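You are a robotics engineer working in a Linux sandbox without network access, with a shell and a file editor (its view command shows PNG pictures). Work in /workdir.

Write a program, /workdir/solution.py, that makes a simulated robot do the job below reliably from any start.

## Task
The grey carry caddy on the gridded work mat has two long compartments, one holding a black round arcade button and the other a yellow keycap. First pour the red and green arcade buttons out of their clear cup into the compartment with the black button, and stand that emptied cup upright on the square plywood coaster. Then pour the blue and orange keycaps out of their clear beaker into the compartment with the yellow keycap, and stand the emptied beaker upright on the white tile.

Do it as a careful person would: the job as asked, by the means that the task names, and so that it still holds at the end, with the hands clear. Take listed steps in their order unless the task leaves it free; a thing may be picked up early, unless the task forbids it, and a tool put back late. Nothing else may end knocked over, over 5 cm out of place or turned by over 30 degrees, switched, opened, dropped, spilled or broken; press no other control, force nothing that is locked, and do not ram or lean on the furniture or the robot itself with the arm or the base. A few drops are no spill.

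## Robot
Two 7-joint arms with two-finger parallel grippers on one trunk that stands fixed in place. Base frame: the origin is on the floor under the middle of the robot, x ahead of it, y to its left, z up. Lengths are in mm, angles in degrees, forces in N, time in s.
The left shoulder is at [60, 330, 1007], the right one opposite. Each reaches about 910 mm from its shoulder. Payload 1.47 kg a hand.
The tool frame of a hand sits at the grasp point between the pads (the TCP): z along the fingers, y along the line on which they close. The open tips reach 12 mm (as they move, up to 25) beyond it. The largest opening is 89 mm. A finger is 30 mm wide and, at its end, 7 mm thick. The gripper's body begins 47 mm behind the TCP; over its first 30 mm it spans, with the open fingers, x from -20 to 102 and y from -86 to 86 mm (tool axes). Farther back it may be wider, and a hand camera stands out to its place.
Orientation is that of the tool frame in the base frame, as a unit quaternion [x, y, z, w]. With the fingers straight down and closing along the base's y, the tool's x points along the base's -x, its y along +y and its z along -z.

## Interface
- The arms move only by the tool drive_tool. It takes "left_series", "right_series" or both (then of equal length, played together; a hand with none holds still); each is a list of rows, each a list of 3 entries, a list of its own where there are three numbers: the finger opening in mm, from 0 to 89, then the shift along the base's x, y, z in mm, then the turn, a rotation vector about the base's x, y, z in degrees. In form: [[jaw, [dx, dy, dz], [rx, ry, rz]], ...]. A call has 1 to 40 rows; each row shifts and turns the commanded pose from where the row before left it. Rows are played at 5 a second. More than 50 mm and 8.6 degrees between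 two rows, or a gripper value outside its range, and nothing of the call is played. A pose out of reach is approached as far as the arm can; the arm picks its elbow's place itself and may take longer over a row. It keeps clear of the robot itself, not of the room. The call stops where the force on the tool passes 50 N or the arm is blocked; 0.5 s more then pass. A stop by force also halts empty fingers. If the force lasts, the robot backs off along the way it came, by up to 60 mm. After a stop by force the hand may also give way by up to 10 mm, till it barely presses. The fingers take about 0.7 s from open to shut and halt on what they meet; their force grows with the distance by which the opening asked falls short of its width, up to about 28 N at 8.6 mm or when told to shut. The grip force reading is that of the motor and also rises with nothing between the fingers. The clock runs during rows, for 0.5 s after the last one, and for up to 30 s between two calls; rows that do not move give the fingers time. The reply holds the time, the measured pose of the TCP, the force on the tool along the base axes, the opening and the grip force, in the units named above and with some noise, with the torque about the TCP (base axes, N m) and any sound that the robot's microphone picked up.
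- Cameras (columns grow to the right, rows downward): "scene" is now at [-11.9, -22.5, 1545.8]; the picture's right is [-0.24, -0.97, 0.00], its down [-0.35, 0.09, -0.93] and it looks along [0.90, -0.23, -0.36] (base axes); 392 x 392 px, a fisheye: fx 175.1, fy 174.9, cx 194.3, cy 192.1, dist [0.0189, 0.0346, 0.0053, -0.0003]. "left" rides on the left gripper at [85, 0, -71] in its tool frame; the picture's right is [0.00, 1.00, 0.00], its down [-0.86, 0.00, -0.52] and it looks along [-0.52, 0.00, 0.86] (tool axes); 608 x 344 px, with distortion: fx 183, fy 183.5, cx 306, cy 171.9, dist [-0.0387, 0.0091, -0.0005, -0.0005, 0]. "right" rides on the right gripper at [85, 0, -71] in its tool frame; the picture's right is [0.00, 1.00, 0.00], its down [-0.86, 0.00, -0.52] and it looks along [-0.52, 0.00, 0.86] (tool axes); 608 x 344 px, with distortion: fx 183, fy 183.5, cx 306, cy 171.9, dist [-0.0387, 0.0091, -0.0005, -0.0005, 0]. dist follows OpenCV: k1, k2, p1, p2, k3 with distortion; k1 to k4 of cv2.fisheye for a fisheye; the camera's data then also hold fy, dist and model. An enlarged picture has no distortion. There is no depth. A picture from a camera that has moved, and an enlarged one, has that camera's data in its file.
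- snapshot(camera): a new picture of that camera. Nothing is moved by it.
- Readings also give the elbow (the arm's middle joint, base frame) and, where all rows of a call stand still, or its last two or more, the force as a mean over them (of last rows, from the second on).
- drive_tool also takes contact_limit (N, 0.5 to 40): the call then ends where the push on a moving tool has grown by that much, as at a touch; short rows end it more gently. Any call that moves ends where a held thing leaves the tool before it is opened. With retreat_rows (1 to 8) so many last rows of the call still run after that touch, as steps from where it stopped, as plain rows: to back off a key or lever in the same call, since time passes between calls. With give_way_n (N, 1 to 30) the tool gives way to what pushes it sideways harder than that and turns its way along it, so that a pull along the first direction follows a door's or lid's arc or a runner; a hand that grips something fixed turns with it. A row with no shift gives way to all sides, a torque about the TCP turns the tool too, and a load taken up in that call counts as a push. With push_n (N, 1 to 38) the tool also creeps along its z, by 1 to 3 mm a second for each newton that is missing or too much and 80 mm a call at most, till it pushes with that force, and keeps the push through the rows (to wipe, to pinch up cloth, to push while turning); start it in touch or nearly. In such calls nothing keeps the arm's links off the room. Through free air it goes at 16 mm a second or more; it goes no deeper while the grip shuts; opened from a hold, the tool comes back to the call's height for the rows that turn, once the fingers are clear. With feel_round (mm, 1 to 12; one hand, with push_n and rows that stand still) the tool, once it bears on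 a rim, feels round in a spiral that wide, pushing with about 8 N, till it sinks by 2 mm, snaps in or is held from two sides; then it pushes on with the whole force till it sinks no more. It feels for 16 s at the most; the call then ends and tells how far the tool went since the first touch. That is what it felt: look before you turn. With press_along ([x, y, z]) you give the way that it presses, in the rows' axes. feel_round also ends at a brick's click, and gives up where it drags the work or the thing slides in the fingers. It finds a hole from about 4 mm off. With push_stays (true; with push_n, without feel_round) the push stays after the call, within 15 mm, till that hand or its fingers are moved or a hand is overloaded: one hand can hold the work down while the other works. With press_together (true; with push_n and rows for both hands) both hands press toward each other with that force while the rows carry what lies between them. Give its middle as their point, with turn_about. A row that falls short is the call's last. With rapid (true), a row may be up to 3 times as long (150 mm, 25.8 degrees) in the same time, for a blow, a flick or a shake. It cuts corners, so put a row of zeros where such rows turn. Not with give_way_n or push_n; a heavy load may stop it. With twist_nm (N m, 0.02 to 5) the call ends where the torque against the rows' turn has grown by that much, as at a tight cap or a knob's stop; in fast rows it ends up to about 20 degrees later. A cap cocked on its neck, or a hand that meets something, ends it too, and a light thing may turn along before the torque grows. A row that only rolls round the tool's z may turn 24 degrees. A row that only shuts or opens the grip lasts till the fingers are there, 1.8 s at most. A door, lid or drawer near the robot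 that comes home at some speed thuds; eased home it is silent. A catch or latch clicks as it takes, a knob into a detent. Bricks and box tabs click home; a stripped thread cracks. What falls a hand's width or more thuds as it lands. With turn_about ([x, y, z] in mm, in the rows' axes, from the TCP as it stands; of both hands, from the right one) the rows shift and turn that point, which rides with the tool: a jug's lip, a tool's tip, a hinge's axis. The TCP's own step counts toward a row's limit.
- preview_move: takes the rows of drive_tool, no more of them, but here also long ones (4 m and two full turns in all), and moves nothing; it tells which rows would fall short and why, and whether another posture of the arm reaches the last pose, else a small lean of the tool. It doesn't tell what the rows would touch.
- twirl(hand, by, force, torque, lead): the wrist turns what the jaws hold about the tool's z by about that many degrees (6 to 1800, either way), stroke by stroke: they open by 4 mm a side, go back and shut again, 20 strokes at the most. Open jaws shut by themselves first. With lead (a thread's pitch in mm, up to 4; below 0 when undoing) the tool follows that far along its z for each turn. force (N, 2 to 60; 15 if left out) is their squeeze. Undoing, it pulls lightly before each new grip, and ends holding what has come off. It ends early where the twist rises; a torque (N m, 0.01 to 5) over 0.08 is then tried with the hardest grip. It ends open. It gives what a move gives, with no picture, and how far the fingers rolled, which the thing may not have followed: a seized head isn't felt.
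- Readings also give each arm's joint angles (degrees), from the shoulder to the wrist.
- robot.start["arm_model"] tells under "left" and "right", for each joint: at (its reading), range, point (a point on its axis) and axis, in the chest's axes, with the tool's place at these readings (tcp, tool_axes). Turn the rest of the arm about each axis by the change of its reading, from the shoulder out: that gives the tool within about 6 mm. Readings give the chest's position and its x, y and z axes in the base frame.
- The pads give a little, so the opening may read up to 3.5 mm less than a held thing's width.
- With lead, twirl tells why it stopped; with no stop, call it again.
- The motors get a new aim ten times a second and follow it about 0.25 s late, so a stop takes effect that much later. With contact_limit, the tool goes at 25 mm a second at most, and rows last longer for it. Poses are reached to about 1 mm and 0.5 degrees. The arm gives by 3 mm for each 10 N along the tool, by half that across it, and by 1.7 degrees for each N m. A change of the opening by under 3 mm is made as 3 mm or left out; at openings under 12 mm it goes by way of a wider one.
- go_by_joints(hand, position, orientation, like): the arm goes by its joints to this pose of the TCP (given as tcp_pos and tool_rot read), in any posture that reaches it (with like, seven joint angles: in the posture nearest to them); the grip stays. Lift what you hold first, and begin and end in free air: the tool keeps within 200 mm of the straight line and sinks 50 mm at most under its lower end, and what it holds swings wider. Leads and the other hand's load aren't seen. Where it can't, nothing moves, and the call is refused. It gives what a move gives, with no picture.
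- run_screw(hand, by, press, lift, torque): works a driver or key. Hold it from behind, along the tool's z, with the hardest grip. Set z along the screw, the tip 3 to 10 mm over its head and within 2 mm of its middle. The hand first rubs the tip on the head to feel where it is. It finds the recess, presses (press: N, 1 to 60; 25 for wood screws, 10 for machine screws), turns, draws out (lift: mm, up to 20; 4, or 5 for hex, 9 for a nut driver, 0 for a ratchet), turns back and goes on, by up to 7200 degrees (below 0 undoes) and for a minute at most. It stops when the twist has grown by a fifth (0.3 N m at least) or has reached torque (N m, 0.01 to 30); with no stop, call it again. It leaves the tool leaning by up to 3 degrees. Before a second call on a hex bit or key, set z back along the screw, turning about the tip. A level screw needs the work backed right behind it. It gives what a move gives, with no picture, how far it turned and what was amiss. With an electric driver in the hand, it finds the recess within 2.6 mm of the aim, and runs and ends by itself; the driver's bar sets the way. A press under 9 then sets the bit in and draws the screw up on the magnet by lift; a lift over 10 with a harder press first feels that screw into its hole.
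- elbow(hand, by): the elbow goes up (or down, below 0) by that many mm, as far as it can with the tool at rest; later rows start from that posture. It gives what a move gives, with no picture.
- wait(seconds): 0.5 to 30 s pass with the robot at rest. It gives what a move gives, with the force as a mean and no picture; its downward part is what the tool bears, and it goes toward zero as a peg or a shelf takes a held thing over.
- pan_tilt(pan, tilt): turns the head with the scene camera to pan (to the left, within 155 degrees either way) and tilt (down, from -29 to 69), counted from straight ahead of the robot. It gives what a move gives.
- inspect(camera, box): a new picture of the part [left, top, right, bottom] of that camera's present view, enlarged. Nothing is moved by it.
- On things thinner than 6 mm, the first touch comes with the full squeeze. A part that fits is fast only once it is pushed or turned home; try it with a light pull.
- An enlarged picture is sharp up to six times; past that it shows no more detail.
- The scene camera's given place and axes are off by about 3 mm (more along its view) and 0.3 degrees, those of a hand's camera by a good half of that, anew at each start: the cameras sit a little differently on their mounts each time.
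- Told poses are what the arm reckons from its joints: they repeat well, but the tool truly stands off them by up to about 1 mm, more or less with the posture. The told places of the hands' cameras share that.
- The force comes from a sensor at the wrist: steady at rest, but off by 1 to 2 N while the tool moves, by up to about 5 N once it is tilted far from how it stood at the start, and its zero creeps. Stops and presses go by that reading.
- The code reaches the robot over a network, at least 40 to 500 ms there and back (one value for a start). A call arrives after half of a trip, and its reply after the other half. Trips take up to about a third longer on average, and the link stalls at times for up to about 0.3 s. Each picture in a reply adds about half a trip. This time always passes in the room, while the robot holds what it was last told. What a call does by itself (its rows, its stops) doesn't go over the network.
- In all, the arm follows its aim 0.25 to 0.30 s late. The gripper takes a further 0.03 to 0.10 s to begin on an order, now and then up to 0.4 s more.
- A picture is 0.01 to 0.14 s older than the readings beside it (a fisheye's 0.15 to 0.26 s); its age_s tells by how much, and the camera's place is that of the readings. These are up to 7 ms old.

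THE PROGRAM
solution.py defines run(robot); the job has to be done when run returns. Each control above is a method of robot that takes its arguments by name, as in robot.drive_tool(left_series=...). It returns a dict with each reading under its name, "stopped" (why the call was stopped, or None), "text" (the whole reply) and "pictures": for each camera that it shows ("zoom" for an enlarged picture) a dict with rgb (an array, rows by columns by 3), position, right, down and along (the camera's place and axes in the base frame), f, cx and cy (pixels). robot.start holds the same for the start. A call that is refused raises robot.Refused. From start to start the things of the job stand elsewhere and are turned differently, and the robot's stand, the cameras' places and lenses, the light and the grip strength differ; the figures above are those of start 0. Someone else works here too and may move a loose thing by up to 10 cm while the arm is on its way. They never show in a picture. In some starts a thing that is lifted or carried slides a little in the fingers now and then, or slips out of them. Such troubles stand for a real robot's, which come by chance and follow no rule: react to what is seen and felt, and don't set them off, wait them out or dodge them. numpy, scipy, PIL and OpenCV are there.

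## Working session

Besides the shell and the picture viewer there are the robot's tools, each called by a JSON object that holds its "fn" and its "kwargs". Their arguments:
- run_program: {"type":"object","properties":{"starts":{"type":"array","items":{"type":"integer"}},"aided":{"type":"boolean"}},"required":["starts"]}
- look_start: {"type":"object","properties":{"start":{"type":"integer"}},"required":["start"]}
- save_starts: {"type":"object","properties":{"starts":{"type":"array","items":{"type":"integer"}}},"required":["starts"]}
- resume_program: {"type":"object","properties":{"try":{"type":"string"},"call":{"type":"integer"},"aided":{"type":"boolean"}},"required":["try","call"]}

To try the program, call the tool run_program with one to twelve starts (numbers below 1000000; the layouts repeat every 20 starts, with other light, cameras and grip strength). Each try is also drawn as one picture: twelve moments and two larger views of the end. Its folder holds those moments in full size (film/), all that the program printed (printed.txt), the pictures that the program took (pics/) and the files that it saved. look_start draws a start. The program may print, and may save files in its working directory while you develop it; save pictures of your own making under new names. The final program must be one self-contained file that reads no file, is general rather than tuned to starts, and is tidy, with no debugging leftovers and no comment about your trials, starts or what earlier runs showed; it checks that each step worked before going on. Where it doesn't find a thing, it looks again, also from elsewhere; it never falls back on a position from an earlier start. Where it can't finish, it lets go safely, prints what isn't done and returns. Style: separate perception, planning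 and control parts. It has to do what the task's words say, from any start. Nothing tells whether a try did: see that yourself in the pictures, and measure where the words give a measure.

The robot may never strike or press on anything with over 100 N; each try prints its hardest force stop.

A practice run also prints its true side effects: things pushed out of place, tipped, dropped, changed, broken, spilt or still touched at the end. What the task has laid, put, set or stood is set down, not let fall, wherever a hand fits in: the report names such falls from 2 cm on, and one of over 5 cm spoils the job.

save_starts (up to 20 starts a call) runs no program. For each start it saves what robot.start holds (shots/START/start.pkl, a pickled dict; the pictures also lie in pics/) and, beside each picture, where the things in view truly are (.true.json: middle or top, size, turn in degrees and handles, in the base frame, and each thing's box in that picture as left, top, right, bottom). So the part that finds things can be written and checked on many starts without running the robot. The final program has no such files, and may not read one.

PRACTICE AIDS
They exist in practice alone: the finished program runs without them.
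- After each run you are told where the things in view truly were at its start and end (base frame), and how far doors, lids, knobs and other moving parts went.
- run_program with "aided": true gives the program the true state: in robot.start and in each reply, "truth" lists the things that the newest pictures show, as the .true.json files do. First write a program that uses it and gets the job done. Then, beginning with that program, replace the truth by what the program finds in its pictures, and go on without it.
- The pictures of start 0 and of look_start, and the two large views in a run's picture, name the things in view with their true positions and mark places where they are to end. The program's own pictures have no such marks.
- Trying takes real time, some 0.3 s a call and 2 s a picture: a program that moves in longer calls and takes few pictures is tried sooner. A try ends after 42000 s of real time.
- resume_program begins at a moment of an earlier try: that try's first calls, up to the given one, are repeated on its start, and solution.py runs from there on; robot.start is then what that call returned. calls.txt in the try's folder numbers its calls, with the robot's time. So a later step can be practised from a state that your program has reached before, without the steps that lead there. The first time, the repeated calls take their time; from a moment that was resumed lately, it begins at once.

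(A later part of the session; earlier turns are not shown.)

```bash
cd /workdir && cat build.sh && wc -l src/*.py && cat src/a_head.py src/b_see.py
```

```text
#!/bin/bash
# build.sh stub|dev|final
cd /workdir
case $1 in
 stub) cat src/a_head.py src/stub.py src/c_plan.py src/d_control.py src/z_dev.py > solution.py;;
 dev) cat src/a_head.py src/b_see.py src/c_plan.py src/d_control.py src/z_dev.py > solution.py;;
 final) cat src/a_head.py src/b_see.py src/c_plan.py src/d_control.py > solution.py;;
esac
python3 -c "import solution"
  111 src/a_head.py
  362 src/b_see.py
  292 src/c_plan.py
  426 src/d_control.py
   17 src/stub.py
   45 src/z_dev.py
 1253 total
"""Pour two clear vessels into their compartments of a caddy and stand each on its pad.

The file has four parts: the things of the job, perception (pictures to places),
planning (places to paths) and control (driving the robot and checking each step).
Lengths are in mm and angles in degrees, in the base frame unless said otherwise.
"""

import itertools
from collections import namedtuple

import cv2
import numpy as np
from scipy import ndimage, optimize
from scipy.spatial.transform import Rotation

# ======================================================================================
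# The things of the job, and common geometry
# ======================================================================================

Vessel = namedtuple("Vessel", "name height rim foot width piece_height contents")
Pad = namedtuple("Pad", "name side thickness colour")
Task = namedtuple("Task", "vessel marker pad")

CUP = Vessel("cup", 85.0, 37.0, 28.0, 73.5, 20.0, ("red", "green"))
BEAKER = Vessel("beaker", 95.0, 34.5, 33.0, 69.0, 11.0, ("blue", "orange"))
COASTER = Pad("coaster", 90.0, 5.0, "wood")
TILE = Pad("tile", 100.0, 7.0, "white")
TASKS = (Task(CUP, "black", COASTER), Task(BEAKER, "yellow", TILE))

UP = np.array([0.0, 0.0, 1.0])
Pose = namedtuple("Pose", "p R")


def unit(vector):
    return vector / np.linalg.norm(vector, axis=-1, keepdims=True)


def heading(azimuth):
    """The level direction that lies `azimuth` to the left of straight ahead."""
    return np.array([np.cos(np.radians(azimuth)), np.sin(np.radians(azimuth)), 0.0])


def turn_matrix(rotation_vector):
    return Rotation.from_rotvec(rotation_vector, degrees=True).as_matrix()


def turn_between(first, second):
    """The rotation vector that takes one orientation to another."""
    return Rotation.from_matrix(second @ first.T).as_rotvec(degrees=True)


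def shifted(pose, shift):
    return Pose(pose.p + shift, pose.R)


def at_height(pose, z):
    return Pose(np.array([pose.p[0], pose.p[1], z]), pose.R)


def level_gap(first, second):
    return float(np.linalg.norm(np.asarray(first)[:2] - np.asarray(second)[:2]))


class Caddy:
    """The caddy's place and shape. Its own x runs along the divider, its z up from its base."""

    HALF_LENGTH, HALF_WIDTH, CORNER, BEAD = 176.0, 126.0, 36.0, 4.0
    FLOOR, RIM, TOP = 4.0, 118.0, 210.0
    HANDLE_HALF_LENGTH, DIVIDER_HALF_WIDTH = 100.0, 6.0

    def __init__(self, centre, yaw):
        self.centre = np.asarray(centre, float)
        self.yaw = (yaw + 90.0) % 180.0 - 90.0
        self.axes = turn_matrix(self.yaw * UP)

    def to_base(self, points):
        return self.centre + np.asarray(points, float) @ self.axes.T

    def to_own(self, points):
        return (points - self.centre) @ self.axes

    @classmethod
    def beyond_rim(cls, own):
        """Level distance from the rim's middle line, below zero on its inner side."""
        over = np.abs(own[..., :2]) - (cls.HALF_LENGTH - cls.CORNER, cls.HALF_WIDTH - cls.CORNER)
        outside = np.linalg.norm(np.maximum(over, 0.0), axis=-1)
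        return outside + np.minimum(over.max(axis=-1), 0.0) - cls.CORNER

    def distance(self, points):
        """Distance of points from the caddy's walls and divider."""
        own = self.to_own(points)
        x, y, z = np.abs(own[..., 0]), np.abs(own[..., 1]), own[..., 2]
        wall = np.hypot(np.maximum(np.abs(self.beyond_rim(own)) - self.BEAD, 0.0), np.maximum(z - self.RIM, 0.0))
        slope = (self.TOP - self.RIM) / (self.HALF_LENGTH - self.HANDLE_HALF_LENGTH)
        off_slope = (z - self.RIM + slope * (x - self.HALF_LENGTH)) / np.hypot(1.0, slope)
        off_plate = np.maximum(np.maximum(off_slope, z - self.TOP), x - self.HALF_LENGTH)
        divider = np.hypot(np.maximum(y - self.DIVIDER_HALF_WIDTH, 0.0), np.maximum(off_plate, 0.0))
        return np.minimum(wall, divider)


def vessel_rings(vessel, count=16, levels=(0.0, 0.33, 0.66, 1.0)):
    """Points on the vessel's wall, about the middle of its foot with z along its axis."""
    angle = np.linspace(0.0, 2 * np.pi, count, endpoint=False)
    rings = []
    for level in levels:
        radius = vessel.foot + level * (vessel.rim - vessel.foot)
        rings.append(np.column_stack([radius * np.cos(angle), radius * np.sin(angle),
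                                      np.full(count, level * vessel.height)]))
    return np.vstack(rings)


# ======================================================================================
# Perception
# ======================================================================================

REACH_LOW, REACH_HIGH = np.array([300.0, -800.0]), np.array([1100.0, 800.0])
FINGER_ROW, PALM_ROW = 0.57, 0.86   # shares of a hand camera's picture above the fingers and above the palm


def lattice(*ranges):
    return np.stack(np.meshgrid(*ranges, indexing="ij"), axis=-1).reshape(-1, len(ranges))


def span(reach, step):
    return np.arange(-reach, reach + step / 2, step)


def ramp(values, start, width):
    return np.clip((values - start) / width, 0.0, 1.0)


def blurred(image, sigma):
    return cv2.GaussianBlur(image, (0, 0), sigma)


def slopes(image):
    """An image's derivatives along its columns and along its rows."""
    return cv2.Sobel(image, cv2.CV_32F, 1, 0, scale=0.125), cv2.Sobel(image, cv2.CV_32F, 0, 1, scale=0.125)


def white_balanced(rgb):
    """The picture with its greyish parts made grey."""
    low, high = rgb.min(axis=2), rgb.max(axis=2)
    greyish = rgb[(low > 0.8 * high) & (low > 60.0) & (high < 245.0)]
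    if len(greyish) < 500:
        return rgb
    return rgb / np.median(greyish / greyish.mean(axis=1, keepdims=True), axis=0)


class View:
    """A picture together with the camera that took it."""

    def __init__(self, picture, on_hand=False):
        self.rgb = white_balanced(np.asarray(picture["rgb"], np.float32))
        self.eye = np.array(picture["position"], float)
        self.axes = np.column_stack([picture["right"], picture["down"], picture["along"]])
        self.focal = np.array([picture["f"], picture.get("fy", picture["f"])])
        self.middle = np.array([picture["cx"], picture["cy"]])
        self.distortion = picture.get("dist", [0.0] * 5)
        rows = np.linspace(0.0, 1.0, len(self.rgb))[:, None] * np.full(self.rgb.shape[1], on_hand)
        self.free, self.off_palm = (rows < FINGER_ROW).astype(np.float32), (rows < PALM_ROW).astype(np.float32)
        self.shade = np.log(self.rgb.mean(axis=2) + 12.0)

    def project(self, points):
        """Pixels (column, row) of points; those out of sight land far outside the picture."""
        own = (points - self.eye) @ self.axes
        depth = np.maximum(own[..., 2], 1e-3)
        x, y = own[..., 0] / depth, own[..., 1] / depth
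        square = np.minimum(x * x + y * y, 6.0)
        k1, k2, p1, p2, k3 = self.distortion
        gain = 1.0 + square * (k1 + square * (k2 + square * k3))
        bent = np.stack([x * gain + 2 * p1 * x * y + p2 * (square + 2 * x * x),
                         y * gain + 2 * p2 * x * y + p1 * (square + 2 * y * y)], axis=-1)
        return np.where(square[..., None] < 6.0, bent * self.focal + self.middle, -1000.0).astype(np.float32)

    def box(self, points):
        """The part of the picture that holds the points."""
        pixels, size = self.project(points), self.rgb.shape[1::-1]
        return np.clip([pixels.min(axis=0), pixels.max(axis=0)], 0, size).astype(int).ravel().tolist()


def sampled(image, pixels):
    """An image's values at a table of pixels, zero outside it."""
    return cv2.remap(image, pixels, None, cv2.INTER_LINEAR, borderMode=cv2.BORDER_CONSTANT)


class Grid:
    """Level points at even spacing: x grows with the row and y with the column."""

    def __init__(self, z, step, near=None, reach=0.0):
        low, high = (REACH_LOW, REACH_HIGH) if near is None else (near[:2] - reach, near[:2] + reach)
        x, y = np.meshgrid(*(np.arange(low[k], high[k] + step / 2, step) for k in (0, 1)), indexing="ij")
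        self.step, self.points = step, np.stack([x, y, np.full_like(x, z)], axis=-1)

    def seen_from_above(self, view, image):
        """An image of the view, redrawn on the grid, and where it is valid."""
        pixels = view.project(self.points)
        valid = cv2.erode((sampled(view.free, pixels) > 0.999).astype(np.float32), np.ones((5, 5), np.uint8))
        return cv2.remap(image, pixels, None, cv2.INTER_LINEAR, borderMode=cv2.BORDER_REPLICATE), valid

    def along_outline(self, image, offsets, weights):
        """For each grid point, the weighted mean of the image at the given level offsets from it."""
        half = int(np.abs(offsets).max() / self.step) + 1
        kernel = np.zeros((2 * half + 1, 2 * half + 1), np.float32)
        np.add.at(kernel, tuple(np.rint(offsets[:, :2] / self.step).astype(int).T + half), weights / len(offsets))
        return cv2.filter2D(image, -1, kernel, borderType=cv2.BORDER_CONSTANT)

    def best(self, scores):
        """The place and the value of the highest score."""
        return self.points[np.unravel_index(scores.argmax(), scores.shape)], float(scores.max())


# ---- the bench


def fine_pattern(grid, view):
    shade, valid = grid.seen_from_above(view, blurred(view.shade, grid.step / 5.0))
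    detail = blurred(shade, 0.8) - blurred(shade, 2.5)
    return valid * detail / np.sqrt(blurred(detail * detail, 5.0) + 4e-4)


def find_table(pairs):
    """The height of the bench: the level on which the two views of each pair show the same pattern."""
    def agreement(z, step):
        grid = Grid(z, step)
        return sum((fine_pattern(grid, first) * fine_pattern(grid, second)).mean() for first, second in pairs)

    rough = max(np.arange(600.0, 1000.0, 8.0), key=lambda z: agreement(z, 5.0))
    return float(max(rough + span(8.0, 1.0), key=lambda z: agreement(z, 2.5)))


# ---- the caddy


def rim_outline():
    """Points of the caddy's rim in its own axes, and the outward direction at each."""
    angle = np.linspace(0.0, 2 * np.pi, 32, endpoint=False) + np.pi / 32
    corner_out = np.column_stack([np.cos(angle), np.sin(angle)])
    straight = np.array([Caddy.HALF_LENGTH, Caddy.HALF_WIDTH]) - Caddy.CORNER
    points, outward = [np.sign(corner_out) * straight + Caddy.CORNER * corner_out], [corner_out]
    for out in np.array([[1.0, 0.0], [-1.0, 0.0], [0.0, 1.0], [0.0, -1.0]]):
        way = np.abs(out[::-1])
        along = np.arange(-straight @ way, straight @ way, 5.0)
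        points.append(out * (straight + Caddy.CORNER) + along[:, None] * way)
        outward.append(np.tile(out, (len(along), 1)))
    return np.vstack(points), np.vstack(outward)


def turned(points, yaw):
    return points @ turn_matrix(yaw * UP)[:2, :2].T


def bright_lines(grid, view):
    """Narrow bright lines on the grid, as the cosine and sine of twice the direction across them."""
    shade, valid = grid.seen_from_above(view, view.shade)
    along_y, along_x = slopes(blurred(shade, 3.5 / grid.step))
    (xy, xx), yy = slopes(along_x), slopes(along_y)[0]
    lines = np.stack([yy - xx, -2 * xy]) * (4.0 / grid.step) ** 2
    return valid * (xx + yy < 0) * lines / (np.linalg.norm(lines, axis=0) + 0.03)


def match_rim(views, grid, yaws):
    lines = [blurred(part, 0.7) for part in np.mean([bright_lines(grid, view) for view in views], axis=0, dtype=np.float32)]
    points, outward = rim_outline()
    matches = []
    for yaw in yaws:
        offsets, (x, y) = turned(points, yaw), turned(outward, yaw).T
        scores = grid.along_outline(lines[0], offsets, x * x - y * y) + grid.along_outline(lines[1], offsets, 2 * x * y)
        matches.append(grid.best(scores) + (yaw,))
    return max(matches, key=lambda match: match[1])


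def find_caddy(views, table):
    """The caddy, found by the bright bead of its rim; None if it is not seen."""
    z = table + Caddy.RIM - 2.0
    centre, _, yaw = match_rim(views, Grid(z, 4.0), np.arange(-90.0, 90.0, 3.0))
    centre, score, yaw = match_rim(views, Grid(z, 2.0, centre, 240.0), yaw + np.arange(-2.0, 2.1, 0.5))
    DEBUG['score'] = score
    return Caddy((centre[0], centre[1], table), yaw) if score > 0.15 else None


# ---- the pads


def square_outline(side):
    """Points on the sides of a square about its middle, and the inward direction at each."""
    along = np.linspace(-0.46, 0.46, 24) * side
    edge = np.column_stack([np.full_like(along, side / 2), along])
    inward = np.tile([-1.0, 0.0], (len(along), 1))
    return (np.vstack([turned(part, yaw) for yaw in (0, 90, 180, 270)]) for part in (edge, inward))


def pad_evidence(grid, view, pad):
    """On the grid: the direction in which it turns brighter, and how much it has the pad's colour."""
    rgb, valid = grid.seen_from_above(view, view.rgb)
    along_y, along_x = slopes(blurred(np.log(rgb[..., 0] + 12.0), 0.8))
    rise = np.stack([along_x, along_y])
    warmth = (rgb[..., 0] - rgb[..., 2]) / (rgb[..., 0] + 20.0)
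    warm = ramp(warmth, 0.1, 0.1)
    colour = ramp(rgb[..., 0], 90.0, 40.0) * (warm if pad.colour == "wood" else 1.0 - warm)
    return valid * rise / (np.linalg.norm(rise, axis=0) + 0.08), valid * colour


def match_pad(view, pad, grid, yaws):
    rise, colour = pad_evidence(grid, view, pad)
    inside = cv2.blur(colour, (int(0.6 * pad.side / grid.step) | 1,) * 2)
    points, inward = square_outline(pad.side)
    matches = []
    for yaw in yaws:
        offsets, (x, y) = turned(points, yaw), turned(inward, yaw).T
        edges = grid.along_outline(rise[0], offsets, x) + grid.along_outline(rise[1], offsets, y)
        matches.append(grid.best(edges * (0.2 + 0.8 * inside)) + (yaw,))
    return max(matches, key=lambda match: match[1])


def find_pad(views, pad, table, near=None):
    """The middle of a pad's top, found as a bright square of its size and colour; None if it is not seen."""
    z, found = table + pad.thickness, []
    for view in views:
        centre, _, yaw = match_pad(view, pad, Grid(z, 4.0, near, 200.0), np.arange(0.0, 90.0, 5.0))
        found.append(match_pad(view, pad, Grid(z, 1.5, centre, pad.side), yaw + np.arange(-4.0, 4.1, 1.0)))
    centre, score, _ = max(found, key=lambda match: match[1])
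    DEBUG['score'] = [round(f[1], 2) for f in found]
    return centre if score > 0.4 else None


# ---- the loose pieces

Colour = namedtuple("Colour", "hue spread saturation")
COLOURS = {"red": Colour(358.0, 16.0, 0.11), "green": Colour(128.0, 38.0, 0.09), "blue": Colour(230.0, 18.0, 0.33),
           "orange": Colour(16.0, 11.0, 0.36), "yellow": Colour(48.0, 12.0, 0.3)}


def colour_share(view, name):
    """For each pixel, from 0 to 1: how clearly it has the colour."""
    hue, saturation, value = cv2.split(cv2.cvtColor(blurred(view.rgb, 0.7), cv2.COLOR_RGB2HSV))
    colour = COLOURS[name]
    nearness = 1.0 - np.abs((hue - colour.hue + 180.0) % 360.0 - 180.0) / colour.spread
    return ramp(nearness, -0.2, 0.4) * ramp(saturation, colour.saturation, 0.1) * ramp(value, 35.0, 25.0)


def contents_evidence(view, vessel, grid):
    """For each place of the vessel's foot, from 0 to 1: how clearly its pieces show in it."""
    size = int(2 * (vessel.foot - 6.0) / grid.step) | 1
    disc = cv2.getStructuringElement(cv2.MORPH_ELLIPSE, (size, size))
    pixels = view.project(grid.points + vessel.piece_height * UP)
    evidence = []
    for colour in vessel.contents:
        share = sampled(colour_share(view, colour) * view.free, pixels)
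        spots = blurred(share, 4.0 / grid.step) - 1.5 * blurred(share, 22.0 / grid.step)
        evidence.append(cv2.dilate(np.clip(spots / 0.3, 0.0, 1.0), disc))
    return np.mean(evidence, axis=0)


# ---- the vessels


def edge_field(view, sigma):
    """Edge strength from 0 to 1, as the cosine and sine of twice the direction across the edge."""
    across, down = slopes(blurred(np.log(view.rgb + 30.0), 0.6))
    xx, yy, xy = (blurred(product.mean(axis=2), sigma) for product in (across * across, down * down, across * down))
    energy = xx + yy + 1e-9
    strength = np.sqrt(energy) / (np.sqrt(energy) + 0.025)
    return np.stack([xx - yy, 2 * xy], axis=-1) * (view.off_palm * strength / energy)[..., None]


def vessel_outline(vessel, feet, axes, eye):
    """Points and directions of the lines that a vessel shows to an eye: its flanks, rim and foot."""
    feet, axes = np.broadcast_arrays(feet[:, None], axes[:, None])
    eye_height = np.sum((eye - feet) * axes, axis=-1, keepdims=True)
    sideways = eye - feet - eye_height * axes
    front = unit(sideways)
    beside = np.cross(axes, front)
    flare = (vessel.rim - vessel.foot) / vessel.height
    cos = np.clip((vessel.foot + flare * eye_height) / np.linalg.norm(sideways, axis=-1, keepdims=True), -1.0, 1.0)
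    heights = np.linspace(0.06, 0.94, 14)[:, None] * vessel.height
    lines = []
    for side in (-1.0, 1.0):
        out = cos * front + side * np.sqrt(1.0 - cos * cos) * beside
        lines.append((feet + heights * axes + (vessel.foot + flare * heights) * out, axes + flare * out))
    for height, radius, angle in ((vessel.height, vessel.rim, np.linspace(-np.pi, np.pi, 28, endpoint=False)),
                                  (0.5, vessel.foot, np.linspace(-1.1, 1.1, 16)),
                                  (3.0, vessel.foot - 2.0, np.pi + np.linspace(-1.1, 1.1, 10))):
        cos, sin = np.cos(angle)[:, None], np.sin(angle)[:, None]
        lines.append((feet + height * axes + radius * (cos * front + sin * beside), cos * beside - sin * front))
    lines = [np.broadcast_arrays(*line) for line in lines]
    return tuple(np.concatenate(part, axis=1) for part in zip(*lines))


def outline_scores(view, field, vessel, feet, axes=UP[None]):
    """For each pose of the vessel: how well the picture's edges follow its outline."""
    points, directions = vessel_outline(vessel, feet, axes, view.eye)
    pixels = view.project(points)
    x, y = np.moveaxis(view.project(points + 0.5 * directions) - pixels, -1, 0)
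    edges = sampled(field, pixels)
    return (((y * y - x * x) * edges[..., 0] - 2 * x * y * edges[..., 1]) / (x * x + y * y + 1e-9)).mean(axis=1)


def find_vessel(views, vessel, level, near=None, filled=True, reach=150.0):
    """The middle of a standing vessel's foot, by its outline and the pieces in it; None if it is not seen."""
    grid = Grid(level, 3.0, near, reach)
    feet, contents = grid.points.reshape(-1, 3), np.ones((len(views), grid.points[..., 0].size))
    if filled:
        contents = np.array([contents_evidence(view, vessel, grid).ravel() for view in views])
    likely = np.argsort(-contents.mean(axis=0))[:1000 if filled else 20000]
    scores = np.mean([outline_scores(view, edge_field(view, 1.5), vessel, feet[likely]) for view in views], axis=0)
    best = likely[np.argmax(scores + 0.3 * contents.mean(axis=0)[likely])]
    feet = feet[best] + lattice(span(8.0, 1.0), span(8.0, 1.0), span(4.0, 2.0))
    scores = np.array([outline_scores(view, edge_field(view, 0.8), vessel, feet) for view in views])
    fit = scores.mean(axis=0).argmax()
    DEBUG['score'] = (round(float(contents[:, best].max()), 2), round(float(scores[:, fit].max()), 2)); DEBUG['z'] = feet[fit, 2] - level
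    evidence, outline = contents[:, best].max(), scores[:, fit].max()
    seen = (filled and evidence > 0.7 and outline > 0.12) or (evidence > 0.3 and outline > 0.33)
    return np.append(feet[fit, :2], level) if seen else None


def find_hold(view, vessel, hand, hold):
    """The pose of the held vessel in the tool frame, which changes as it slides and swivels in the fingers."""
    usual = usual_hold(vessel)
    grip = usual.p + (vessel.height - GRIP_DEPTH) * usual.R[:, 2]
    change = np.zeros(4)
    for sigma, reaches, steps in ((1.5, (27.0, 2.0, 27.0, 20.0), (3.0, 2.0, 3.0, 2.5)),
                                  (0.8, (3.0, 1.0, 3.0, 3.0), (1.0, 1.0, 1.0, 1.0))):
        changes = change + lattice(*map(span, reaches, steps))
        turns = turn_matrix(changes[:, 3:] * (0.0, 1.0, 0.0))
        feet, axes = grip + changes[:, :3] + turns @ (usual.p - grip), turns @ usual.R[:, 2]
        scores = outline_scores(view, edge_field(view, sigma), vessel, hand.p + feet @ hand.R.T, axes @ hand.R.T)
        best = np.argmax(scores - 0.002 * np.linalg.norm(feet - hold.p, axis=1) - 0.2 * np.linalg.norm(axes - hold.R[:, 2], axis=1))
        change = changes[best]
    DEBUG['score'] = round(float(scores[best]), 2); DEBUG['change'] = change
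    return Pose(feet[best], turns[best] @ usual.R)


def holds_pieces(view, vessel, load):
    """Whether a piece lies on the bottom of the upright vessel in the hand."""
    wall = vessel_rings(vessel, 24, (0.0, (vessel.piece_height + 8.0) / vessel.height)) * (0.85, 0.85, 1.0)
    pixels = view.project(load.p + wall @ load.R.T)
    bottom = cv2.fillConvexPoly(np.zeros_like(view.free), cv2.convexHull(pixels).astype(np.int32), 1.0)
    DEBUG['share'] = [round(float((colour_share(view, colour) * bottom).sum() / bottom.sum()), 3) for colour in vessel.contents]
    return any((colour_share(view, colour) * bottom).sum() > 0.012 * bottom.sum() for colour in vessel.contents)


# ---- what lies in the caddy


def on_floor(view, image, caddy, side):
    """An image of the view, redrawn on a compartment's floor with a pixel for each mm, where that is in sight."""
    own = lattice(span(162.0, 1.0), side * (58.0 + span(52.0, 1.0)), [Caddy.FLOOR + 8.0]).reshape(325, 105, 3)
    eye = caddy.to_own(view.eye)
    at_rim = own + (eye - own) * (Caddy.RIM - own[..., 2:]) / (eye[2] - own[..., 2:])
    in_sight = (Caddy.beyond_rim(at_rim) < -Caddy.BEAD) & (side * at_rim[..., 1] > Caddy.DIVIDER_HALF_WIDTH)
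    return sampled(image, view.project(caddy.to_base(own))), in_sight


def piece_evidence(view, caddy, side, colour):
    """From 0 to 1: how clearly a piece of the colour lies in a compartment."""
    if colour == "black":
        shade, in_sight = on_floor(view, view.shade, caddy, side)
        around = cv2.morphologyEx(blurred(shade, 2.0), cv2.MORPH_CLOSE, np.ones((41, 41), np.uint8))
        share = ramp(around - shade, 0.3, 0.3)
    else:
        share, in_sight = on_floor(view, colour_share(view, colour), caddy, side)
    return float(blurred(share * in_sight, 5.0).max())


def find_black_side(views, caddy):
    """The side (1 or -1) with the black button, the yellow keycap being on the other; None if unclear."""
    def evidence(side, colour):
        return max(piece_evidence(view, caddy, side, colour) for view in views)

    lead = sum(side * (evidence(side, "black") - evidence(side, "yellow")) for side in (1, -1))
    DEBUG['score'] = round(lead, 2)
    return int(np.sign(lead)) if abs(lead) > 0.6 else None
```

```bash
cd /workdir && cat src/c_plan.py
```

```text
# ======================================================================================
# Planning
# ======================================================================================

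OPEN = 89.0
GRIP_SLANT = 45.0       # how far the fingers point below level when they hold an upright vessel
GRIP_DEPTH = 25.0       # how far below its rim they hold it
GRIP_REACH = 6.0        # how far beyond the TCP its axis passes
STAND_OFF = 105.0       # length of the straight way in to a grasp
LAST_GAP = 22.0         # height from which a vessel is lowered till it touches
CAMERA_PLACE = np.array([85.0, 0.0, -71.0])
SIGHT_ANGLE = 17.0      # from the fingers' direction to the middle of the camera's free view
HAND_OFFSETS = (30, 40, 20, 50, 60, 10, 75, 0, -15, 90, -30)
TILTS = (0, 30, 60, 80, 95, 110, 125, 140)
LEAST_GAP = 6.0


class Arm:
    """Kinematics of one arm, for many postures at once. Joint angles are in radians."""

    def __init__(self, start, side):
        model = start["arm_model"][side]
        chest, origin = np.array(start["chest axes"]).T, np.array(start["chest position"])
        self.inward = 1.0 if side == "right" else -1.0
        self.rest = np.radians(model["at"])
        self.low, self.high = np.radians(model["range"]).T
        self.points = np.array(model["point"]) @ chest.T + origin
        self.axes = unit(np.array(model["axis"]) @ chest.T)
        self.tcp = chest @ model["tcp"] + origin
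        self.tool = Rotation.from_matrix(chest @ np.array(model["tool_axes"]).T).as_matrix()

    def azimuth(self, point, offset=0.0):
        """The direction from the shoulder to a point, turned by `offset` toward the robot's middle."""
        way = np.asarray(point)[:2] - self.points[0, :2]
        return np.degrees(np.arctan2(way[1], way[0])) + self.inward * offset

    def forward(self, joints):
        turn, shift = np.tile(np.eye(3), (len(joints), 1, 1)), np.zeros((len(joints), 3))
        points, axes = [], []
        for point, axis, angle in zip(self.points, self.axes, (joints - self.rest).T):
            points.append(turn @ point + shift)
            axes.append(turn @ axis)
            turn = turn @ Rotation.from_rotvec(angle[:, None] * axis).as_matrix()
            shift = points[-1] - turn @ point
        return turn @ self.tcp + shift, turn @ self.tool, np.stack(points, 1), np.stack(axes, 1)

    def toward(self, joints, places, turns, rounds=2):
        """Least joint motion toward the poses, as the robot's own controller makes it."""
        for _ in range(rounds):
            tcp, tool, points, axes = self.forward(joints)
            twist = Rotation.from_matrix(turns @ tool.transpose(0, 2, 1)).as_rotvec()
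            error = np.hstack([(places - tcp) / 300.0, twist])
            columns = np.concatenate([np.cross(axes, tcp[:, None] - points) / 300.0, axes], axis=2)
            normal = columns.transpose(0, 2, 1) @ columns + 1e-4 * np.eye(6)
            step = (columns @ np.linalg.solve(normal, error[..., None]))[..., 0]
            joints = joints + step * (0.4 / np.maximum(np.abs(step).max(axis=1, keepdims=True), 0.4))
        return joints, np.linalg.norm(error[:, :3], axis=1) * 300.0, points

    def easy_posture(self, pose):
        """Joint angles in degrees for a pose, with the elbow up and the wrist free to roll for pouring."""
        seed = np.radians([[-10.0, 0.0, 5.0, 100.0, 20.0, 70.0, 130.0]])
        return np.degrees(self.toward(seed, pose.p[None], pose.R[None], rounds=30)[0][0])


def hand_balls(opening):
    """Balls (x, y, z, radius) that cover the hand, in the tool frame."""
    half = opening / 2
    balls = [(89, 0, -82, 22), (55, 0, -105, 18)] + [(0, 0, z, 45) for z in (-180, -220, -260)]
    for side in (-1, 1):
        balls += [(x, side * (half + 5), z, 8) for x in (-8, 8) for z in (12, -5, -22)]
        balls += [(0, side * (half + 12), -40, 20), (0, side * (half + 24), -68, 20)]
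        balls += [(0, side * 18, z, 38) for z in (-80, -110, -140)]
    return np.array(balls, float)


def usual_hold(vessel):
    """The pose of a gripped vessel's foot in the tool frame."""
    upright = slanted_hand(0.0).T
    return Pose(GRIP_REACH * UP - (vessel.height - GRIP_DEPTH) * upright[:, 2], upright)


def load_balls(vessel, hold):
    """Balls that cover the hand and the vessel in it."""
    wall = hold.p + vessel_rings(vessel) @ hold.R.T
    return np.vstack([hand_balls(vessel.width), np.column_stack([wall, np.ones(len(wall))])])


def slanted_hand(azimuth, slant=GRIP_SLANT):
    """Fingers along the azimuth and slanting down, closing level, with the camera on the low side."""
    ahead, slant = heading(azimuth), np.radians(slant)
    z = np.cos(slant) * ahead - np.sin(slant) * UP
    x = -np.sin(slant) * ahead - np.cos(slant) * UP
    return np.column_stack([x, np.cross(z, x), z])


def azimuth_of(pose):
    return np.degrees(np.arctan2(pose.R[1, 2], pose.R[0, 2]))


def viewing_pose(eye, target, azimuth):
    """The hand's pose that puts its camera at `eye` with `target` clear of the fingers."""
    sight = unit(target - eye)
    ahead = unit(heading(azimuth) - (heading(azimuth) @ sight) * sight)
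    cos, sin = np.cos(np.radians(SIGHT_ANGLE)), np.sin(np.radians(SIGHT_ANGLE))
    x, z = -cos * ahead - sin * sight, cos * sight - sin * ahead
    turn = np.column_stack([x, np.cross(z, x), z])
    return Pose(eye - turn @ CAMERA_PLACE, turn)


def lookout_pose(arm, ahead=0.0, inward=0.0):
    """Where a hand waits (high, out to its own side, with a view of the bench), or a place near that."""
    place = arm.points[0] + (440.0 + ahead, (inward - 50.0) * arm.inward, 195.0)
    return Pose(place, slanted_hand(25.0 * arm.inward, 80.0))


def pose_holding(hold, foot, azimuth):
    """The hand's pose in which the held vessel stands upright with its foot at `foot`."""
    turn = slanted_hand(azimuth)
    axis = turn @ hold.R[:, 2]
    turn = turn_matrix(np.degrees(np.cross(axis, UP))) @ turn
    return Pose(foot - turn @ hold.p, turn)


def backed_off(pose, distance):
    return shifted(pose, -distance * pose.R[:, 2])


class Scene:
    """What is known of the bench: the obstacles, and the places of the things of the job."""

    def __init__(self):
        self.table = None
        self.caddy = None
        self.vessels = {}
        self.pads = {}
        self.compartments = {}

    def clearance(self, balls, ignore=None):
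        """The least gap between balls (last but one axis) and the caddy or the standing vessels."""
        centres = balls[..., :3]
        gap = self.caddy.distance(centres)
        for vessel, foot in self.vessels.items():
            if vessel != ignore:
                beside = np.linalg.norm(centres[..., :2] - foot[:2], axis=-1) - vessel.rim
                above = centres[..., 2] - foot[2] - vessel.height
                gap = np.minimum(gap, np.hypot(np.maximum(beside, 0.0), np.maximum(above, 0.0)))
        return (gap - balls[..., 3]).min(axis=-1)


def placed_balls(balls, places, turns):
    centres = places[..., None, :] + np.einsum("...ij,kj->...ki", turns, balls[:, :3])
    return np.concatenate([centres, np.broadcast_to(balls[:, 3:], centres.shape[:-1] + (1,))], axis=-1)


def fine_steps(paths, step=20.0, turn_step=6.0):
    """Paths with equally many poses, cut into small steps: arrays of places and of turns."""
    places = np.array([[pose.p for pose in path] for path in paths])
    turns = np.array([[pose.R for pose in path] for path in paths])
    fine_places, fine_turns = [], []
    for k in range(places.shape[1] - 1):
        shift = places[:, k + 1] - places[:, k]
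        twist = Rotation.from_matrix(turns[:, k + 1] @ turns[:, k].transpose(0, 2, 1)).as_rotvec(degrees=True)
        size = max(np.linalg.norm(shift, axis=1).max() / step, np.linalg.norm(twist, axis=1).max() / turn_step)
        for share in np.linspace(0.0, 1.0, int(size) + 2)[1:]:
            fine_places.append(places[:, k] + share * shift)
            fine_turns.append(turn_matrix(share * twist) @ turns[:, k])
    return np.stack(fine_places, 1), np.stack(fine_turns, 1)


class Planner:
    """Rehearses paths for one hand from its present pose, and ranks them."""

    def __init__(self, arm, scene, pose, joints, balls):
        self.arm, self.scene, self.pose, self.balls = arm, scene, pose, balls
        self.joints = np.radians(joints)

    def rank(self, paths, costs=0.0, ignore=None):
        """The paths that keep clear of things, the easiest for the arm first."""
        places, turns = fine_steps([[self.pose] + path for path in paths])
        gaps = self.scene.clearance(placed_balls(self.balls, places, turns), ignore)
        gap_now = self.scene.clearance(placed_balls(self.balls, *self.pose), ignore)
        joints, track, miss = np.tile(self.joints, (len(paths), 1)), [], 0.0
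        for k in range(places.shape[1]):
            joints, error, points = self.arm.toward(joints, places[:, k], turns[:, k])
            forearm = points[:, 4, None] + np.linspace(0.0, 0.6, 4)[:, None] * (points[:, 3] - points[:, 4])[:, None]
            forearm = np.concatenate([forearm, np.full(forearm.shape[:2] + (1,), 55.0)], axis=-1)
            gaps[:, k] = np.minimum(gaps[:, k], self.scene.clearance(forearm))
            track.append(joints)
            miss = np.maximum(miss, error)
        track = np.stack(track, 1)
        room = np.degrees(np.minimum(track - self.arm.low, self.arm.high - track)).min(axis=1)
        moves = np.degrees(np.abs(np.diff(track, axis=1)))
        gap = gaps.min(axis=1)
        costs = (costs + 0.004 * moves.sum(axis=(1, 2)) + 0.05 * moves.max(axis=(1, 2), initial=0.0)
                 + 0.04 * (np.maximum(20.0 - room, 0.0) ** 2).sum(axis=1) + np.maximum(miss - 6.0, 0.0)
                 + 0.02 * np.maximum(24.0 - gap, 0.0) ** 2)
        return [paths[k] for k in np.argsort(costs) if gap[k] >= min(LEAST_GAP, gap_now - 1.0)]

    def routes(self, goals, costs=0.0, tails=None, ignore=None):
        """Ranked paths to any of the goals, straight or over the top, each followed by its tail."""
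        paths, extra = [], []
        for k, goal in enumerate(goals):
            twist = turn_between(self.pose.R, goal.R)
            for rise in (None, 150.0, 230.0, 310.0):
                if rise is None:
                    way = [Pose(self.pose.p + share * (goal.p - self.pose.p), turn_matrix(share * twist) @ self.pose.R)
                           for share in (0.2, 0.8)]
                else:
                    z = max(self.scene.table + rise, self.pose.p[2], goal.p[2])
                    way = [at_height(self.pose, z), at_height(goal, z)]
                paths.append(way + [goal] + (tails[k] if tails else []))
                extra.append(np.broadcast_to(costs, len(goals))[k] + (0.0 if rise is None else 0.3 + rise / 400.0))
        return self.rank(paths, np.array(extra), ignore)

    def to_view(self, eyes, target, offsets=HAND_OFFSETS[:7]):
        """Paths to a pose whose camera looks at the target from one of the given places."""
        choices = list(itertools.product(eyes, offsets))
        goals = [viewing_pose(eye, target, self.arm.azimuth(target, offset)) for eye, offset in choices]
        return self.routes(goals, 0.05 * np.arange(len(goals)))

    def to_view_from_above(self, target, distance, elevation):
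        """Paths to a pose that looks down at a point from the robot's side."""
        steep = np.radians(elevation)
        eyes = [target + distance * (np.sin(steep) * UP - np.cos(steep) * heading(self.arm.azimuth(target, offset)))
                for offset in (30.0, 0.0)]
        return self.to_view(eyes, target)

    def to_compartment_view(self, side):
        """Paths to a pose from which the whole floor of a compartment is seen."""
        caddy = self.scene.caddy
        eyes = [caddy.to_base((-120.0, side * 70.0, height)) for height in (400.0, 360.0)]
        return self.to_view(eyes, caddy.to_base((-20.0, side * 62.0, Caddy.FLOOR)), (180, 165, 195, 150, 210))

    def to_grasp(self, vessel):
        """Paths that end with the stand-off pose and the grasp."""
        foot, hold = self.scene.vessels[vessel], usual_hold(vessel)
        grasps = [pose_holding(hold, foot, self.arm.azimuth(foot, offset)) for offset in HAND_OFFSETS]
        return self.routes([backed_off(grasp, STAND_OFF) for grasp in grasps], 0.15 * np.arange(len(grasps)),
                           [[grasp] for grasp in grasps], ignore=vessel)

    def to_set_down(self, hold, spot):
        """Paths that end with a pose from which the spot is seen, one just over it and one on it."""
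        hovers, tails, costs = [], [], []
        for k, offset in enumerate(HAND_OFFSETS):
            azimuth = self.arm.azimuth(spot, offset)
            stand = pose_holding(hold, spot, azimuth)
            released = min(self.scene.clearance(placed_balls(hand_balls(OPEN), *backed_off(stand, way)))
                           for way in (0.0, 35.0, 70.0))
            hovers.append(shifted(stand, 80.0 * UP - 50.0 * heading(azimuth)))
            tails.append([shifted(stand, LAST_GAP * UP), stand])
            costs.append(0.15 * k + 0.02 * max(24.0 - released, 0.0) ** 2)
        return self.routes(hovers, np.array(costs), tails)

    def pour_poses(self, vessel, hold, side, tilts, along, swing, grip_side, last_spin):
        """Poses that tip the vessel over a compartment, its mouth toward the robot, as low as is safe.

        `along` is the lip's place along the compartment, `swing` turns the mouth toward the
        outer wall, and the hand rolls round the vessel's axis so that it stays above it.
        """
        caddy = self.scene.caddy
        mouth = -heading(caddy.yaw - side * swing)
        beside = np.cross(mouth, UP) * grip_side
        lip = caddy.to_base((along, side * (70.0 + 0.25 * swing), Caddy.RIM))
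        spins = np.interp(tilts, (0, 60, 95, 125), (135, 90, 40 + last_spin / 2, last_spin))
        lifts = np.arange(-5.0, 220.0, 5.0)
        poses, heights = [], []
        for tilt, spin in zip(np.radians(tilts), np.radians(spins)):
            axis = np.sin(tilt) * mouth + np.cos(tilt) * UP
            top = np.sin(tilt) * UP - np.cos(tilt) * mouth
            to_hand = np.cos(spin) * top + np.sin(spin) * beside
            turn = np.column_stack([-to_hand, np.cross(axis, -to_hand), axis]) @ hold.R.T
            place = lip + vessel.rim * top - vessel.height * axis - turn @ hold.p
            gaps = self.scene.clearance(placed_balls(self.balls, place + lifts[:, None] * UP, turn))
            foot_low = (vessel.height * axis[2] - (vessel.rim - vessel.foot) * top[2]) - lifts
            too_near = np.flatnonzero((gaps < 16.0) | (foot_low > -25.0 * axis[2]))
            lift = lifts[min(too_near[-1] + 1, len(lifts) - 1)] if len(too_near) else lifts[0]
            poses.append(Pose(place + lift * UP, turn))
            heights.append(lift)
        return poses, heights

    def to_pour(self, vessel, hold, side, last_tilt):
        """Paths that rise, go over the compartment on the given side and end with one pose for each tilt."""
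        paths, costs, tilts = [], [], [tilt for tilt in TILTS if tilt <= last_tilt]
        for choice in itertools.product((-70.0, -35.0, 0.0), (0.0, 10.0, 20.0, 30.0),
                                        {side, -self.arm.inward}, (20.0, 35.0, 50.0)):
            poses, heights = self.pour_poses(vessel, hold, side, tilts, *choice)
            z = max(poses[0].p[2], self.pose.p[2])
            paths.append([at_height(self.pose, z), at_height(poses[0], z)] + poses)
            costs.append(0.05 * np.mean(heights[3:]) + 0.03 * choice[1] + 0.004 * abs(choice[0] + 35.0))
        return self.rank(paths, np.array(costs))
```

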